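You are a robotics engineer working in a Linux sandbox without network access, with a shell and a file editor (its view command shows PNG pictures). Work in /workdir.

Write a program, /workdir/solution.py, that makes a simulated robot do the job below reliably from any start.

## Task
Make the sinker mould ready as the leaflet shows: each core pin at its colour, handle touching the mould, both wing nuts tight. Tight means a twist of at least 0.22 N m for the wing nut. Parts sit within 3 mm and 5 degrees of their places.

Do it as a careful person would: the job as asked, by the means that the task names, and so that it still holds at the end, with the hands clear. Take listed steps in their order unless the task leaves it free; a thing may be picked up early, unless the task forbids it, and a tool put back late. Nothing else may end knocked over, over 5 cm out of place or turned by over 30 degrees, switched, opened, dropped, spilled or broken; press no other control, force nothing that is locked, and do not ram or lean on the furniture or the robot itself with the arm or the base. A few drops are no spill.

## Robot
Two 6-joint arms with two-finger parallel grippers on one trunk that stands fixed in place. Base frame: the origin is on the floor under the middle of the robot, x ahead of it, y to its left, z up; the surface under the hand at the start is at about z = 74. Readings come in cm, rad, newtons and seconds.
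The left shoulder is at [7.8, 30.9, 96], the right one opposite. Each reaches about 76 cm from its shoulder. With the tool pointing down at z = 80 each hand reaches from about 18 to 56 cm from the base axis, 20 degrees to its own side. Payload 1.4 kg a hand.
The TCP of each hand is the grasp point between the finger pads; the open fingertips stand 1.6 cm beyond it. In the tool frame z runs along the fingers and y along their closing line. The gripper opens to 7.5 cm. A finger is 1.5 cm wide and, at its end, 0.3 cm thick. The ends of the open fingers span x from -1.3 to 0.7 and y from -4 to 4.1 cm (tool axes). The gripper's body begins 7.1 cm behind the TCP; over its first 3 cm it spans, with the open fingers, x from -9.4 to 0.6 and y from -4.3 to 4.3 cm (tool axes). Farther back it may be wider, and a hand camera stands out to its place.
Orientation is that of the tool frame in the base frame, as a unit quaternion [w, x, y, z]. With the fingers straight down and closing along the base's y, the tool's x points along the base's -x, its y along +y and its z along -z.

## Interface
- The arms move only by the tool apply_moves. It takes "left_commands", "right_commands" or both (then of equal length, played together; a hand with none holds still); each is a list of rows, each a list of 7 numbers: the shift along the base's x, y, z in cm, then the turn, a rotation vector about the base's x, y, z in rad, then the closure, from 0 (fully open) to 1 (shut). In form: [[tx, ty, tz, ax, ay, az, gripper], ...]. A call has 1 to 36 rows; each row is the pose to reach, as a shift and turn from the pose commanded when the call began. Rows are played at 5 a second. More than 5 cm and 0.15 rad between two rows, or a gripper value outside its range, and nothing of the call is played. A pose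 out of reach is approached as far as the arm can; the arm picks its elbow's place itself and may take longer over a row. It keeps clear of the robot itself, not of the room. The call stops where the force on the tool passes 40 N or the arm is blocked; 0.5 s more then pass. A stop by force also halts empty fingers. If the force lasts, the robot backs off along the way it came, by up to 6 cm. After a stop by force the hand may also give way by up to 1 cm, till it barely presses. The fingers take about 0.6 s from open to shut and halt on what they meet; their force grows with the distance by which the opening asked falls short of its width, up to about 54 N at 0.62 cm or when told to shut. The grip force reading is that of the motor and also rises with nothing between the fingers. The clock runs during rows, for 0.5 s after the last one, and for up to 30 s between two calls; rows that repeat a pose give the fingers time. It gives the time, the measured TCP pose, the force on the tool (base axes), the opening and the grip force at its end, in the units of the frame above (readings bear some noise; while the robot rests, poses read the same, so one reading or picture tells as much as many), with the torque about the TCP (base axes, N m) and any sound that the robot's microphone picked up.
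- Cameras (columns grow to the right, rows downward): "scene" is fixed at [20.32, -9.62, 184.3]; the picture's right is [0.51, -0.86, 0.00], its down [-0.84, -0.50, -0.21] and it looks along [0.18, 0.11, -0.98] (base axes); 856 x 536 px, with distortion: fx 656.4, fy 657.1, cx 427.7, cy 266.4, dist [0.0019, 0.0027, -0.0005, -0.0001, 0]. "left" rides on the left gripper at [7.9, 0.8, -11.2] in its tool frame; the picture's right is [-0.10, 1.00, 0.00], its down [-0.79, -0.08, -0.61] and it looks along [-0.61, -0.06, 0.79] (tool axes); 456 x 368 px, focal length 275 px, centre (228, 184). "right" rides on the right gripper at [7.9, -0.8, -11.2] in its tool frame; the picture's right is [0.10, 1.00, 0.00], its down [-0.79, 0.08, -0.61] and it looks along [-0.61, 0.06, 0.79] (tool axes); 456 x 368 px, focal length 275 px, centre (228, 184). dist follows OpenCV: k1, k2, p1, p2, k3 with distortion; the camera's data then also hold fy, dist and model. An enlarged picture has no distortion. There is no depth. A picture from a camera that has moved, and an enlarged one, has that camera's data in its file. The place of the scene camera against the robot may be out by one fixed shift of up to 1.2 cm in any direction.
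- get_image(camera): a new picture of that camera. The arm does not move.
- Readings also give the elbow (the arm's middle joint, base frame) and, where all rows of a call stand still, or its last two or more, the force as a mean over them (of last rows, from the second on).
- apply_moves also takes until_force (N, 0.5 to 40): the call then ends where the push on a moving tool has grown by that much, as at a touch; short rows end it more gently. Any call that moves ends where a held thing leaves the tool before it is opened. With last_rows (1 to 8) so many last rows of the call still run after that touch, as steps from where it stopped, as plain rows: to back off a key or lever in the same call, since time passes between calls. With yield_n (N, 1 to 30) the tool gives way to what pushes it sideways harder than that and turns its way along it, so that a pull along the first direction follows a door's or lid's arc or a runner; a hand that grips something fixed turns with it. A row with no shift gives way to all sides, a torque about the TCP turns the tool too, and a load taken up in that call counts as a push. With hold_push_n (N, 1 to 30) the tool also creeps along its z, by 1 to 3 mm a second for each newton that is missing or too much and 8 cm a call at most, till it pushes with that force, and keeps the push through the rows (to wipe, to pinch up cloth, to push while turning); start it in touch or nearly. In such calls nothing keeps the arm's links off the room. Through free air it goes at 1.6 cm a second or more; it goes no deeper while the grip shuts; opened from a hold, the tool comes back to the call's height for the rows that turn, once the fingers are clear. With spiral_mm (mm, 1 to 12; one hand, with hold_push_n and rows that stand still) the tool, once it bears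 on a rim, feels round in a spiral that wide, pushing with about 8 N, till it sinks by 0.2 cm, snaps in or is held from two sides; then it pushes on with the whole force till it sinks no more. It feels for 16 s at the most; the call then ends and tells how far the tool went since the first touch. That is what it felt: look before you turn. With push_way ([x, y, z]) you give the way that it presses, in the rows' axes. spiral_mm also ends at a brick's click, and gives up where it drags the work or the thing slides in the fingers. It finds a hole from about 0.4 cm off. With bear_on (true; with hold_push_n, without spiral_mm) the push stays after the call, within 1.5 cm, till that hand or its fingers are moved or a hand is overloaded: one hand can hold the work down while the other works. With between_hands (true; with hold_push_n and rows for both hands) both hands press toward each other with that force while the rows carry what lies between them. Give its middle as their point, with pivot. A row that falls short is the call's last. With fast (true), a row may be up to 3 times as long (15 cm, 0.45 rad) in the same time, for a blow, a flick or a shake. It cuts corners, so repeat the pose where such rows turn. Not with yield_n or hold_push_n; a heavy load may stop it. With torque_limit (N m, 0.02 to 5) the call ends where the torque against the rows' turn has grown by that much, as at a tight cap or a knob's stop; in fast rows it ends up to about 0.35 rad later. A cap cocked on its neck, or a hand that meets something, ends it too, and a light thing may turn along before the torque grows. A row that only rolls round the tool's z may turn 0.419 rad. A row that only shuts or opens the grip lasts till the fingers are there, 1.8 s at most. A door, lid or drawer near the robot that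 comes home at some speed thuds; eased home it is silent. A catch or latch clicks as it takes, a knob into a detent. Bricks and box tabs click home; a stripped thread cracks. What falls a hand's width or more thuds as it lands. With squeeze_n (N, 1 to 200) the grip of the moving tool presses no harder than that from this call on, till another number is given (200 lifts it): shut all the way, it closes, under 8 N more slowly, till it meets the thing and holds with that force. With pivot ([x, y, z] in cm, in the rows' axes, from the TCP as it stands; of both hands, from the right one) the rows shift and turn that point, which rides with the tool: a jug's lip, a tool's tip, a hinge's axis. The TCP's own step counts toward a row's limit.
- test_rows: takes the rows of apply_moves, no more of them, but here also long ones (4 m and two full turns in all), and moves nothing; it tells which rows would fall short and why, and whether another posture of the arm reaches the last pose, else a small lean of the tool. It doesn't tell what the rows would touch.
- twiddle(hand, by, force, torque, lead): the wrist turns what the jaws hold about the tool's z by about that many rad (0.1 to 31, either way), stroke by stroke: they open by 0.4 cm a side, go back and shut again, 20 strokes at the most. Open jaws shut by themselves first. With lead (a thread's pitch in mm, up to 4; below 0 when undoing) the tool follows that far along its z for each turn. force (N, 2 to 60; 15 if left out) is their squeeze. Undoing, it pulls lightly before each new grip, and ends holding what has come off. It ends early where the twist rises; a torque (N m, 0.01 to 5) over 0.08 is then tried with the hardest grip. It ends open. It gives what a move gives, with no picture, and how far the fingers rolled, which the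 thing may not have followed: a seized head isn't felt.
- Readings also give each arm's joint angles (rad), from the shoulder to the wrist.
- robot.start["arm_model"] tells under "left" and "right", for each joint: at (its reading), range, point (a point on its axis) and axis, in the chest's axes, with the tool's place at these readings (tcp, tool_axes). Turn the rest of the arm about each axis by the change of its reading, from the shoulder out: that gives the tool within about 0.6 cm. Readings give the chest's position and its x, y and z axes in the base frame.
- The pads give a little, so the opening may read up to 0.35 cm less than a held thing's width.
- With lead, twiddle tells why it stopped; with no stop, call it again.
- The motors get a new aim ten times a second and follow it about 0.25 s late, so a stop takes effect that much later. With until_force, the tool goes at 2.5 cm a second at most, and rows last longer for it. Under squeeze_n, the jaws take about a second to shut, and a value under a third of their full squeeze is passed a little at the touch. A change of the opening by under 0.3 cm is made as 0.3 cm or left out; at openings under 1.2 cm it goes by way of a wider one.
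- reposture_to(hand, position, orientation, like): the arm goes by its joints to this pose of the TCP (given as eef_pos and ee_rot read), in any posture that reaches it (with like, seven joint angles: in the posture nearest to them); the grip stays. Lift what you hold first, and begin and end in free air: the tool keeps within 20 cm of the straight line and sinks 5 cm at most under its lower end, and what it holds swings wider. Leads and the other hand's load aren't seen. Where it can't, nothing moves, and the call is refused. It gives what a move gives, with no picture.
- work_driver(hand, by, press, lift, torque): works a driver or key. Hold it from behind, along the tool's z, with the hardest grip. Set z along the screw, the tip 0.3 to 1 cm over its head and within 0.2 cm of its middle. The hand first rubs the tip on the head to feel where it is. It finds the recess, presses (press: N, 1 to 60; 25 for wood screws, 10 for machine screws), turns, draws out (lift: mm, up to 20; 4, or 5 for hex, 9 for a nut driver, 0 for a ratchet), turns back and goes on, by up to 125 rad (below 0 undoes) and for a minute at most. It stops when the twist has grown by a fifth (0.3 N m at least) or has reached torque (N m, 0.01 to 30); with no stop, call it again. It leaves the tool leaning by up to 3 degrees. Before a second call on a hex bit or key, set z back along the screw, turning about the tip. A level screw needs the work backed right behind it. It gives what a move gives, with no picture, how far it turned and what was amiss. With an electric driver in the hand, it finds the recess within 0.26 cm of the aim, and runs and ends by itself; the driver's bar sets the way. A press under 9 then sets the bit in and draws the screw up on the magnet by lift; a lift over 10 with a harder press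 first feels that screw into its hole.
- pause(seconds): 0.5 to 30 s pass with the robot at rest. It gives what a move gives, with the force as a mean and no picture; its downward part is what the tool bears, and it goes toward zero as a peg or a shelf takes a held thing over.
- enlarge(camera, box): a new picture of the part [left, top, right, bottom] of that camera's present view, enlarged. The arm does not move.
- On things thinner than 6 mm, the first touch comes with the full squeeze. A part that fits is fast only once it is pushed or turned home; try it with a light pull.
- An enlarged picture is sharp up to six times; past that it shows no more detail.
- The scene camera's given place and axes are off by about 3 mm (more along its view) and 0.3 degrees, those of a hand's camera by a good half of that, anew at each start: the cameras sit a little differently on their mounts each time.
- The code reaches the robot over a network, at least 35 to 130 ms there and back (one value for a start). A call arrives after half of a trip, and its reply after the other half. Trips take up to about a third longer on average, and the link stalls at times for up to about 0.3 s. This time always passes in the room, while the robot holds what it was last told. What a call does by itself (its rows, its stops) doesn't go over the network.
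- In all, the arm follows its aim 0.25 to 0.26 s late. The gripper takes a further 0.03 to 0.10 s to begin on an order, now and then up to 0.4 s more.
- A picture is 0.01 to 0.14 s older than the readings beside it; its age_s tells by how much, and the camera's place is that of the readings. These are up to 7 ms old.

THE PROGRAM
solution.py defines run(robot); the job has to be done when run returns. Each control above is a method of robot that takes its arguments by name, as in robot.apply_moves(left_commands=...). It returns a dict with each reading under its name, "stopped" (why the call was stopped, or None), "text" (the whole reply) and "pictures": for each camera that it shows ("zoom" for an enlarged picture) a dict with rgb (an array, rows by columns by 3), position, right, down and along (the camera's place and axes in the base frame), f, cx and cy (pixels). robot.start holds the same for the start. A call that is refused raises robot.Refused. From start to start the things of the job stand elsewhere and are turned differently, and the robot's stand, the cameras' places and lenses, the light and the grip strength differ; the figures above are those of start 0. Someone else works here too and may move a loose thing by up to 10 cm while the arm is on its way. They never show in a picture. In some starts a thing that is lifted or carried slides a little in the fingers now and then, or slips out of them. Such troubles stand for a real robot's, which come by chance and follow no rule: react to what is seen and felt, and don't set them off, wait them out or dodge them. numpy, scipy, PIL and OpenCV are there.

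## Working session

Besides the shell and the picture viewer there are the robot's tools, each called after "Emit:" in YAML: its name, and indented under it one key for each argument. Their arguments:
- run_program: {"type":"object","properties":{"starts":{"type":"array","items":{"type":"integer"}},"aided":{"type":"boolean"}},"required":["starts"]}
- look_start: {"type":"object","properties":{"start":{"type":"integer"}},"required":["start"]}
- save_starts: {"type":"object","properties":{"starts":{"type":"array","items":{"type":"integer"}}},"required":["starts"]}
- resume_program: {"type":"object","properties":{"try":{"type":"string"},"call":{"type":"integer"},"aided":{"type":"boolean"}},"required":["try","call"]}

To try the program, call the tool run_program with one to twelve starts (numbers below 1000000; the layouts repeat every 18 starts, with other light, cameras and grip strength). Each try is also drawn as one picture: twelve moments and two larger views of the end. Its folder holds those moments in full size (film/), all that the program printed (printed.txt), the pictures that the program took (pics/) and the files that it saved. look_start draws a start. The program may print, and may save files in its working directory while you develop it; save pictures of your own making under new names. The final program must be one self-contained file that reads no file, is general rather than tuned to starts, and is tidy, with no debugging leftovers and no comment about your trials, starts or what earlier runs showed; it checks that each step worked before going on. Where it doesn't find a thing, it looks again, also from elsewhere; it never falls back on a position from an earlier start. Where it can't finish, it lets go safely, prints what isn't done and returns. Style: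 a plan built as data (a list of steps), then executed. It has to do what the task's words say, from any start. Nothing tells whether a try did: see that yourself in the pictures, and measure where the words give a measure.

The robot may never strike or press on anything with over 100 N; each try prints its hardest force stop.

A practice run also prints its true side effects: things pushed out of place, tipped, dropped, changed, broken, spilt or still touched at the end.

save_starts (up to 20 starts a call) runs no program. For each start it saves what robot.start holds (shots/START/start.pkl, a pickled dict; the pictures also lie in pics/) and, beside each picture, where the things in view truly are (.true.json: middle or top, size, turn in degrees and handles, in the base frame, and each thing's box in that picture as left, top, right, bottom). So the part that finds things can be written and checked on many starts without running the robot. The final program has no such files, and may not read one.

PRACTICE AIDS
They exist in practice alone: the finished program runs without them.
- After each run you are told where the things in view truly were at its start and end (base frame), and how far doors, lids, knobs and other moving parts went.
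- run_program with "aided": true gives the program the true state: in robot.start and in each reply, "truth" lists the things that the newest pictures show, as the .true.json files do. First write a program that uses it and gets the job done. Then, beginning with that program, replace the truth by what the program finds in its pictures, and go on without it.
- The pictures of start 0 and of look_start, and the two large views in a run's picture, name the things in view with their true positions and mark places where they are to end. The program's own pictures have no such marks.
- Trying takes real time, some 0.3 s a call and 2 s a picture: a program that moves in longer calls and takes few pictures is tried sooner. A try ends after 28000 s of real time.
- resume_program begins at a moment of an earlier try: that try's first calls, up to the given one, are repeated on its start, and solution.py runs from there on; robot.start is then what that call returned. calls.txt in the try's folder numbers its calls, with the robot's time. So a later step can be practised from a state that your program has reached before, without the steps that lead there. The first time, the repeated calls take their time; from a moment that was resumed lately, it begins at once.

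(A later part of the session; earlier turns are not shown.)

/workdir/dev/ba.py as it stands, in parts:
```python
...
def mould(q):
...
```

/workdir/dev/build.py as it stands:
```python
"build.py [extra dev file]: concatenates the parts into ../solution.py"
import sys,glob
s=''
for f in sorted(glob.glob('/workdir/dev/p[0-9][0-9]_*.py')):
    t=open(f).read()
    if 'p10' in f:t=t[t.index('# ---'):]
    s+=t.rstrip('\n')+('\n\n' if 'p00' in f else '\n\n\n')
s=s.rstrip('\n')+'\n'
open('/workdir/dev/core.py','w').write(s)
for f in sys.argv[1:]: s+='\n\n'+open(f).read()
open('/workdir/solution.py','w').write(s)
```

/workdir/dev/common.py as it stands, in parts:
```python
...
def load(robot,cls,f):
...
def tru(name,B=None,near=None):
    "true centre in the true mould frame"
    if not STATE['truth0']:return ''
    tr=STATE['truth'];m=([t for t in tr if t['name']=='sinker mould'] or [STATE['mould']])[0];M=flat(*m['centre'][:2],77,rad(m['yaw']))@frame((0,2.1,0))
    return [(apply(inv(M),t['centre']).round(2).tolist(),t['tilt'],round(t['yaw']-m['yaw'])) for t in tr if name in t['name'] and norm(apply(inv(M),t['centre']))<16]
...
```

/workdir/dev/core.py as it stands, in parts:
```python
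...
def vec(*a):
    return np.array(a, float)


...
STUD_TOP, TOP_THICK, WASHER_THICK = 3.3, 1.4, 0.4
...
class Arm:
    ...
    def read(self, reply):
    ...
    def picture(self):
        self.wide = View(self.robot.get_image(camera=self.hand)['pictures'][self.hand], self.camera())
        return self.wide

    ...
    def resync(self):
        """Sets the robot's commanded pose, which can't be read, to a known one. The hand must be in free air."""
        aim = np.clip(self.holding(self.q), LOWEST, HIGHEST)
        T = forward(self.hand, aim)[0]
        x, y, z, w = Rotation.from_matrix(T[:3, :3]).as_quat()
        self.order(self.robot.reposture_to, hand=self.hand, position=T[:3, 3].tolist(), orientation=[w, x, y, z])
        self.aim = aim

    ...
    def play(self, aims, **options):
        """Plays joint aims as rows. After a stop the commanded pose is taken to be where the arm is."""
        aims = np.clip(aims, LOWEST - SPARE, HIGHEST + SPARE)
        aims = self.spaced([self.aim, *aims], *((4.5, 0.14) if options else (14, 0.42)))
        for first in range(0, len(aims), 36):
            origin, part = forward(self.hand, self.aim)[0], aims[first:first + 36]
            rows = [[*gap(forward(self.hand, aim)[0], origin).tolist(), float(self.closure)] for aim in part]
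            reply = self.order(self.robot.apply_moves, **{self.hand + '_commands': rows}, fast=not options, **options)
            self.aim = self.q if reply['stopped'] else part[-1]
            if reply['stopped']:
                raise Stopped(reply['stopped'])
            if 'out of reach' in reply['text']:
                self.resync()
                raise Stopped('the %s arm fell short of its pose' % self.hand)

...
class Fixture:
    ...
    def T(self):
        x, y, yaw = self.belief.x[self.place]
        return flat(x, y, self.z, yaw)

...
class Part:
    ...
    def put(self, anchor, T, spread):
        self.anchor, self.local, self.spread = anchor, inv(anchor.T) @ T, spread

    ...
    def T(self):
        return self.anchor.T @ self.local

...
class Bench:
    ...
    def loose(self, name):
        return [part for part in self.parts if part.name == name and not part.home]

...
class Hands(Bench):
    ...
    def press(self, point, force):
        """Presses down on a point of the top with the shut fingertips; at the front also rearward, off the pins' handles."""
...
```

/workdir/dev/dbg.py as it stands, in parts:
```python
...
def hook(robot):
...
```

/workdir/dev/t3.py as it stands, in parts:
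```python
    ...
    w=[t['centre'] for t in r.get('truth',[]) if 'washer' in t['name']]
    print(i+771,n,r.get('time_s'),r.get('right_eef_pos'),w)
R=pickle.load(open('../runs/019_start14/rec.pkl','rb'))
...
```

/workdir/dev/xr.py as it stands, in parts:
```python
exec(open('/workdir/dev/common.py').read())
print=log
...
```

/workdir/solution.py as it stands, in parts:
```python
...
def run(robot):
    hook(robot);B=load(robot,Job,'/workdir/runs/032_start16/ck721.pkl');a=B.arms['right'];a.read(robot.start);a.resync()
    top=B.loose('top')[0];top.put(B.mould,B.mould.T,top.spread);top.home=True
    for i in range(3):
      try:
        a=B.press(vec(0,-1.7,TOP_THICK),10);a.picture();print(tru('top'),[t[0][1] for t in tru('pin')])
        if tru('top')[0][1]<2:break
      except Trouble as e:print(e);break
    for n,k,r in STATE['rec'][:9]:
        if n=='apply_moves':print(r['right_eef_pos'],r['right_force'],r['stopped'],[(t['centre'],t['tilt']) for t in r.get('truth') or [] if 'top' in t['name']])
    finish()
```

Emit:
resume_program:
  try: "032_start16"
  call: 653
  aided: true

```text
start 16: the program ran to its end; ended at 817 s after 21 calls; force stops 0; side effects: none; picture: runs/035_start16/film.png
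truly, at the start (base frame, cm): sinker mould middle [44.6, 1.4, 77.1], turned -93.0 degrees; blue core pin middle [46.7, 33.2, 76.8], turned -97.0 degrees; red core pin middle [47.1, 36.8, 76.8], turned -97.0 degrees; yellow core pin middle [47.5, 40.4, 76.8], turned -97.0 degrees; red core pin middle [45.4, 22.5, 76.8], turned -97.0 degrees; blue core pin middle [46.2, 29.6, 76.8], turned -97.0 degrees; yellow core pin middle [45.8, 26.1, 76.8], turned -97.0 degrees; brass dowel middle [55.4, 34.4, 76.6], turned 83.0 degrees; brass dowel middle [57.0, -2.6, 75.4], turned 12.0 degrees; mould top middle [55.1, -34.9, 76.9], turned -109.0 degrees; thick washer middle [49.9, -22.5, 76.1], turned 71.0 degrees; thick washer middle [48.2, -27.2, 76.1], turned 71.0 degrees; wing nut middle [40.6, -29.1, 74.8], turned -104.0 degrees; wing nut middle [38.5, -37.2, 74.8], turned 87.0 degrees; pin board middle [47.7, 31.3, 75.5], turned -97.0 degrees; clamp board middle [50.9, -33.4, 75.2], turned -109.0 degrees
truly, at the end (base frame, cm): sinker mould middle [44.7, 1.4, 77.1], turned -93.0 degrees; blue core pin middle [45.3, -3.2, 77.0], turned -93.0 degrees; red core pin middle [45.4, -0.2, 77.0], turned -93.0 degrees; yellow core pin middle [45.1, -6.2, 77.0], turned -93.0 degrees; red core pin middle [45.7, 5.8, 77.0], turned -93.0 degrees; blue core pin middle [45.9, 8.8, 77.0], turned -93.0 degrees; yellow core pin middle [45.6, 2.8, 77.0], turned -93.0 degrees; brass dowel middle [47.8, -8.6, 76.8], turned 52.0 degrees; mould top middle [46.7, 1.3, 77.7], turned -93.0 degrees; thick washer middle [49.9, -22.5, 76.1], turned 71.0 degrees; thick washer middle [48.2, -27.2, 76.1], turned 71.0 degrees; wing nut middle [40.6, -29.1, 74.8], turned -104.0 degrees; wing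 nut middle [38.5, -37.2, 74.8], turned 87.0 degrees; pin board middle [47.7, 31.3, 75.5], turned -97.0 degrees; leaflet middle [79.4, 2.6, 87.3], turned -100.0 degrees; clamp board middle [50.9, -33.4, 75.2], turned -109.0 degrees
[([-0.01, 0.0, 1.0], 7, 0)] [-1.26, -1.32, -1.3, -1.33, -1.29, -1.27]
[([-0.0, -0.1, 0.7], 0, 0)] [-1.26, -1.32, -1.3, -1.33, -1.29, -1.27]
[45.07, 1.41, 82.74] [1.7, 0.1, 0.3] None [([46.8, 1.3, 78.0], 7)]
[45.04, 1.3, 80.81] [-0.3, 0.7, 1.0] None [([46.7, 1.3, 78.0], 7)]
[45.01, 1.25, 80.7] [-5.5, -4.5, 6.3] None [([46.7, 1.3, 78.0], 7)]
[45.25, 0.99, 80.56] [0.1, 4.0, 16.4] None [([46.8, 1.3, 78.0], 7)]
[45.55, 1.09, 80.5] [-0.8, 2.9, 14.9] None [([46.8, 1.3, 78.0], 7)]
[45.51, 1.2, 80.7] [8.3, 6.6, 3.9] None [([46.8, 1.3, 78.0], 7)]
[45.3, 1.1, 83.81] [1.2, 1.6, -0.2] None [([46.8, 1.3, 78.0], 7)]
calls 742 real 281 s cpu 2
```

```bash
cd /workdir/dev; cat > x1.py <<'E'
exec(open('/workdir/dev/common.py').read())
def run(robot):
    hook(robot);B=load(robot,Job,'/workdir/runs/032_start16/ck721.pkl');a=B.arms['right'];a.read(robot.start);a.resync()
    top=B.loose('top')[0];top.put(B.mould,B.mould.T,top.spread);top.home=True
    rock=Arm.rock
    Arm.rock=lambda s,f,sw:rock(s,f,B.mould.T[:3,:3]@vec(0,0,8))
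    for i in range(3):
      try:
        a=B.press(vec(0,-2.3,TOP_THICK),10);a.picture();print(tru('top'),[t[0][1] for t in tru('pin')])
        if tru('top')[0][1]<2:break
      except Trouble as e:print(e);break
    for n,k,r in STATE['rec'][3:7]:
        if n=='apply_moves':print(r['right_eef_pos'],r['right_force'],r['stopped'],[(t['centre'],t['tilt']) for t in r.get('truth') or [] if 'top' in t['name']])
E
python build.py x1.py
```

```text
(no output)
```

Emit:
resume_program:
  try: "032_start16"
  call: 653
  aided: true

```text
start 16: the program ran to its end; ended at 818 s after 21 calls; force stops 0; side effects: none; picture: runs/036_start16/film.png
truly, at the start (base frame, cm): sinker mould middle [44.6, 1.4, 77.1], turned -93.0 degrees; blue core pin middle [46.7, 33.2, 76.8], turned -97.0 degrees; red core pin middle [47.1, 36.8, 76.8], turned -97.0 degrees; yellow core pin middle [47.5, 40.4, 76.8], turned -97.0 degrees; red core pin middle [45.4, 22.5, 76.8], turned -97.0 degrees; blue core pin middle [46.2, 29.6, 76.8], turned -97.0 degrees; yellow core pin middle [45.8, 26.1, 76.8], turned -97.0 degrees; brass dowel middle [55.4, 34.4, 76.6], turned 83.0 degrees; brass dowel middle [57.0, -2.6, 75.4], turned 12.0 degrees; mould top middle [55.1, -34.9, 76.9], turned -109.0 degrees; thick washer middle [49.9, -22.5, 76.1], turned 71.0 degrees; thick washer middle [48.2, -27.2, 76.1], turned 71.0 degrees; wing nut middle [40.6, -29.1, 74.8], turned -104.0 degrees; wing nut middle [38.5, -37.2, 74.8], turned 87.0 degrees; pin board middle [47.7, 31.3, 75.5], turned -97.0 degrees; clamp board middle [50.9, -33.4, 75.2], turned -109.0 degrees
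truly, at the end (base frame, cm): sinker mould middle [44.7, 1.4, 77.1], turned -93.0 degrees; blue core pin middle [45.3, -3.2, 77.0], turned -93.0 degrees; red core pin middle [45.4, -0.2, 77.0], turned -93.0 degrees; yellow core pin middle [45.1, -6.2, 77.0], turned -93.0 degrees; red core pin middle [45.7, 5.8, 77.0], turned -93.0 degrees; blue core pin middle [45.9, 8.8, 77.0], turned -93.0 degrees; yellow core pin middle [45.6, 2.8, 77.0], turned -93.0 degrees; mould top middle [46.8, 1.3, 77.7], turned -93.0 degrees; thick washer middle [49.9, -22.5, 76.1], turned 71.0 degrees; thick washer middle [48.2, -27.2, 76.1], turned 71.0 degrees; wing nut middle [40.6, -29.1, 74.8], turned -104.0 degrees; wing nut middle [38.5, -37.2, 74.8], turned 87.0 degrees; pin board middle [47.7, 31.3, 75.5], turned -97.0 degrees; leaflet middle [79.4, 2.6, 87.3], turned -100.0 degrees; clamp board middle [50.9, -33.4, 75.2], turned -109.0 degrees
[([-0.02, 0.1, 1.0], 7, 0)] [-1.16, -1.22, -1.2, -1.23, -1.19, -1.17]
[([-0.01, 0.0, 0.7], 0, 0)] [-1.26, -1.32, -1.3, -1.33, -1.29, -1.27]
[44.38, 1.34, 80.88] [-3.2, -1.6, 1.2] None [([46.8, 1.3, 78.0], 7)]
[44.35, 1.29, 80.79] [-4.6, -3.1, 5.4] None [([46.7, 1.3, 78.0], 7)]
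[44.94, 1.0, 80.62] [-6.6, -0.8, 13.4] None [([46.8, 1.3, 78.0], 7)]
[47.36, 0.4, 80.27] [1.3, 0.1, 11.3] None [([46.8, 1.3, 78.0], 7)]
```

```bash
cd /workdir/dev; sed -i 's/vec(0,0,8))/vec(9,0,0))/; s/vec(0,-2.3,TOP_THICK),10/vec(0,-2.0,TOP_THICK),17/' x1.py; python build.py x1.py
```

```text
(no output)
```

Emit:
resume_program:
  try: "032_start16"
  call: 653
  aided: true

```text
start 16: the program ran to its end; ended at 793 s after 7 calls; force stops 1, the hardest at 40 N; side effects: mould top is still touched; picture: runs/037_start16/film.png
truly, at the start (base frame, cm): sinker mould middle [44.6, 1.4, 77.1], turned -93.0 degrees; blue core pin middle [46.7, 33.2, 76.8], turned -97.0 degrees; red core pin middle [47.1, 36.8, 76.8], turned -97.0 degrees; yellow core pin middle [47.5, 40.4, 76.8], turned -97.0 degrees; red core pin middle [45.4, 22.5, 76.8], turned -97.0 degrees; blue core pin middle [46.2, 29.6, 76.8], turned -97.0 degrees; yellow core pin middle [45.8, 26.1, 76.8], turned -97.0 degrees; brass dowel middle [55.4, 34.4, 76.6], turned 83.0 degrees; brass dowel middle [57.0, -2.6, 75.4], turned 12.0 degrees; mould top middle [55.1, -34.9, 76.9], turned -109.0 degrees; thick washer middle [49.9, -22.5, 76.1], turned 71.0 degrees; thick washer middle [48.2, -27.2, 76.1], turned 71.0 degrees; wing nut middle [40.6, -29.1, 74.8], turned -104.0 degrees; wing nut middle [38.5, -37.2, 74.8], turned 87.0 degrees; pin board middle [47.7, 31.3, 75.5], turned -97.0 degrees; clamp board middle [50.9, -33.4, 75.2], turned -109.0 degrees
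truly, at the end (base frame, cm): sinker mould middle [44.6, 1.4, 77.1], turned -93.0 degrees; blue core pin middle [45.3, -3.2, 77.0], turned -93.0 degrees; red core pin middle [45.4, -0.2, 77.0], turned -93.0 degrees; yellow core pin middle [45.1, -6.2, 77.0], turned -93.0 degrees; red core pin middle [45.7, 5.8, 77.0], turned -93.0 degrees; blue core pin middle [45.9, 8.8, 77.0], turned -93.0 degrees; yellow core pin middle [45.6, 2.8, 77.0], turned -93.0 degrees; brass dowel middle [47.8, -8.6, 76.8], turned 52.0 degrees; mould top middle [46.8, 1.2, 77.7], turned -93.0 degrees; thick washer middle [49.9, -22.5, 76.1], turned 71.0 degrees; thick washer middle [48.2, -27.2, 76.1], turned 71.0 degrees; wing nut middle [40.6, -29.1, 74.8], turned -104.0 degrees; wing nut middle [38.5, -37.2, 74.8], turned 87.0 degrees; pin board middle [47.7, 31.3, 75.5], turned -97.0 degrees; leaflet middle [79.4, 2.6, 87.3], turned -100.0 degrees; clamp board middle [50.9, -33.4, 75.2], turned -109.0 degrees
stopped in row 11 (right hand): the force on the tool passed its limit at 40 N (the readings are from after the stop); the commanded pose is now the measured one
[44.69, 1.32, 80.84] [-2.6, -1.4, 1.0] None [([46.8, 1.3, 78.0], 7)]
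[44.7, 1.19, 80.7] [-4.3, -2.5, 7.5] None [([46.7, 1.3, 78.0], 7)]
[44.84, 0.95, 80.45] [-4.5, 2.3, 21.4] None [([46.8, 1.3, 78.0], 7)]
[45.44, -0.06, 80.17] [0.6, 0.5, 1.2] stopped in row 11 (right hand): the force on the tool passed its limit at 40 N (the readings are from after the stop); the commanded pose is now the measured one [([46.8, 1.2, 77.7], 0)]
```

```bash
cd /workdir/dev; ls; wc -l p*.py; cat build.py; cat p00_head.py p10_geom.py p20_arm.py
```

```text
L
S
__pycache__
armerr.py
armfit.py
ba.py
build.py
ck.py
common.py
core.py
dbg.py
dv.py
e.py
ed.py
edges0.py
kin0.py
lib0.py
lib1.py
mont.py
nutx.py
p00_head.py
p10_geom.py
p20_arm.py
p30_vision.py
p40_shapes.py
p50_cell.py
p60_find.py
p70_parts.py
p80_work.py
p90_hands.py
p92_nuts.py
p93_slide.py
p95_job.py
pc.py
pl.py
pm.py
r
rect.py
resume.txt
rp.py
st.py
st1.py
t.py
t1.py
t2.py
t20.py
t21.py
t22.py
t23.py
t24.py
t25.py
t26.py
t27.py
t28.py
t29.py
t3.py
t30.py
t4.py
t5.py
t6.py
tops.pkl
tr.py
x1.py
x2.py
x3.py
x4.py
x5.py
x6.py
xr.py
xs.py
    17 p00_head.py
    88 p10_geom.py
    57 p20_arm.py
   257 p30_vision.py
   149 p40_shapes.py
   310 p50_cell.py
   220 p60_find.py
   263 p70_parts.py
   389 p80_work.py
   278 p90_hands.py
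   110 p92_nuts.py
    92 p93_slide.py
   289 p95_job.py
    12 pc.py
     9 pl.py
    47 pm.py
  2587 total
"build.py [extra dev file]: concatenates the parts into ../solution.py"
import sys,glob
s=''
for f in sorted(glob.glob('/workdir/dev/p[0-9][0-9]_*.py')):
    t=open(f).read()
    if 'p10' in f:t=t[t.index('# ---'):]
    s+=t.rstrip('\n')+('\n\n' if 'p00' in f else '\n\n\n')
s=s.rstrip('\n')+'\n'
open('/workdir/dev/core.py','w').write(s)
for f in sys.argv[1:]: s+='\n\n'+open(f).read()
open('/workdir/solution.py','w').write(s)
"""Makes the sinker mould ready as its leaflet shows: dowels, core pins, top, washers, wing nuts.

The hand cameras fit models of the things to their edges. The same fits correct the arms' joint readings, and
friction in the joints is met with short pulses. Lengths are in cm, angles in rad unless marked."""

import contextlib
import copy
import functools
import itertools
import math
from collections import Counter, namedtuple

import cv2
import numpy as np
from scipy.spatial import ConvexHull
from scipy.spatial.transform import Rotation

import math

import cv2
import numpy as np

# ---------------------------------------------------------------- geometry

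EX, EY, EZ = np.eye(3)
rad, deg = math.radians, math.degrees


def vec(*a):
    return np.array(a, float)


def norm(v):
    return float(np.linalg.norm(v))


def unit(v):
    v = np.asarray(v, float)
    return v / np.maximum(np.linalg.norm(v, axis=-1, keepdims=True), 1e-12)


def rot(v):
    """Rotation matrix of a rotation vector."""
    return cv2.Rodrigues(np.asarray(v, float))[0]


def rotvec(R):
    """Rotation vector of a rotation matrix."""
    w = vec(R[2, 1] - R[1, 2], R[0, 2] - R[2, 0], R[1, 0] - R[0, 1]) / 2
    s, c = norm(w), (np.trace(R[:3, :3]) - 1) / 2
    if c < -0.9:
        return cv2.Rodrigues(np.ascontiguousarray(R[:3, :3]))[0].ravel()
    return w * (math.atan2(s, c) / s if s > 1e-12 else 1.0)


def frame(p=(0, 0, 0), R=None):
    T = np.eye(4)
    T[:3, 3] = p
    if R is not None:
        T[:3, :3] = R[:3, :3]
    return T


def inv(T):
    return frame(-T[:3, :3].T @ T[:3, 3], T[:3, :3].T)


def apply(T, P):
    return np.asarray(P, float) @ T[:3, :3].T + T[:3, 3]


def flat(x, y, z, yaw):
    return frame((x, y, z), rot(EZ * yaw))


def yaw_of(T):
    return math.atan2(T[1, 0], T[0, 0])


def tilt_of(T):
    return math.acos(np.clip(T[2, 2], -1, 1))


def wrap(a, period=2 * math.pi):
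    return (a + period / 2) % period - period / 2


def shifted(T, by):
    return frame(T[:3, 3] + by, T)


def nudge(T, d):
    """T shifted by d[:3] and turned by d[3:] about its own origin, both in the outer frame's axes."""
    return frame(T[:3, 3] + d[:3], rot(d[3:]) @ T[:3, :3])


def gap(A, B):
    """The nudge that takes B to A."""
    return np.r_[A[:3, 3] - B[:3, 3], rotvec(A[:3, :3] @ B[:3, :3].T)]


def turn_between(a, b):
    """Smallest rotation that takes direction a to direction b."""
    w = np.cross(a, b)
    return rot(unit(w) * math.atan2(norm(w), float(np.dot(a, b))))
# ---------------------------------------------------------------- arm kinematics

DOWN = np.diag([-1.0, 1.0, -1.0])
SIDE = {'left': 1, 'right': -1}
UPPER, FORE, WRIST, TOOL = 26.4, vec(24.5, 0, 6), 7.4, vec(4.4, 0, 16.63)


def shoulder(hand):
    return vec(6, 30 * SIDE[hand], 96)


def forward(hand, q):
    """Tool frame and the six joint axes (point, direction) for joint angles q."""
    p, R, axes = shoulder(hand), np.eye(3), []
    links = ((vec(0, 0, 0), EZ), (vec(2, 0, 0), EY), (UPPER * EZ, EY), (FORE, EY), (-WRIST * EZ, EX), (vec(0, 0, 0), -EZ))
    for angle, (link, axis) in zip(q, links):
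        p = p + R @ link
        axes.append((p, R @ axis))
        R = R @ rot(axis * angle)
    R = R @ DOWN
    return frame(p + R @ TOOL, R), axes


def inverse(hand, T):
    """Joint angles for a tool frame, and the stretch of the arm in cm (51.6 when straight)."""
    W = T[:3, 3] - T[:3, :3] @ TOOL - shoulder(hand)
    swing = math.atan2(W[1], W[0])
    Q = rot(-EZ * swing) @ T[:3, :3]
    pitch, side = math.atan2(Q[0, 2], -Q[2, 2]), math.asin(np.clip(Q[1, 2], -1, 1))
    r, h = math.hypot(W[0], W[1]) - 2 - WRIST * math.sin(pitch), W[2] + WRIST * math.cos(pitch)
    span, fore = math.hypot(r, h), norm(FORE)
    up = math.atan2(h, r) + math.acos(np.clip((UPPER ** 2 + span ** 2 - fore ** 2) / (2 * UPPER * span), -1, 1))
    rise = math.atan2(h - UPPER * math.sin(up), r - UPPER * math.cos(up)) - math.atan2(FORE[2], FORE[0])
    Q = (rot(-EY * pitch) @ rot(EX * side) @ DOWN).T @ Q
    q2 = math.pi / 2 - up
    return vec(swing, q2, -rise - q2, rise - pitch, side, math.atan2(Q[1, 0], Q[0, 0])), span


def jacobian(hand, q):
    T, axes = forward(hand, q)
    return np.array([np.r_[np.cross(a, T[:3, 3] - p), a] for p, a in axes]).T


def gravity(hand, q, payload):
    """Rough torques of the arm's weight on the joints, in N m."""
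    T, axes = forward(hand, q)
    p = [point for point, _ in axes]
    masses = (((p[1] + p[2]) / 2, 1.2, 1), ((p[2] + p[3]) / 2, 1.0, 2), ((p[3] + p[4]) / 2, 0.45, 3), (p[4], 0.35, 4),
              (apply(T, (-4.4, 0, -10)), 0.75, 5), (T[:3, 3], payload, 5))
    moments = [sum(m * (at - point) for at, m, link in masses if link >= j) for j, point in enumerate(p)]
    return np.array([0.0981 * (m[0] * a[1] - m[1] * a[0]) for m, (_, a) in zip(moments, axes)])


def posed(hand, x, y, z, heading=0.0, lean=0.0, roll=0.0):
    """A tool frame from a place (y counts to the hand's own side) and three angles in degrees."""
    s = SIDE[hand]
    return frame((x, s * y, z), rot(EZ * rad(s * heading)) @ rot(-EY * rad(lean)) @ rot(EZ * rad(s * roll)) @ DOWN)
```

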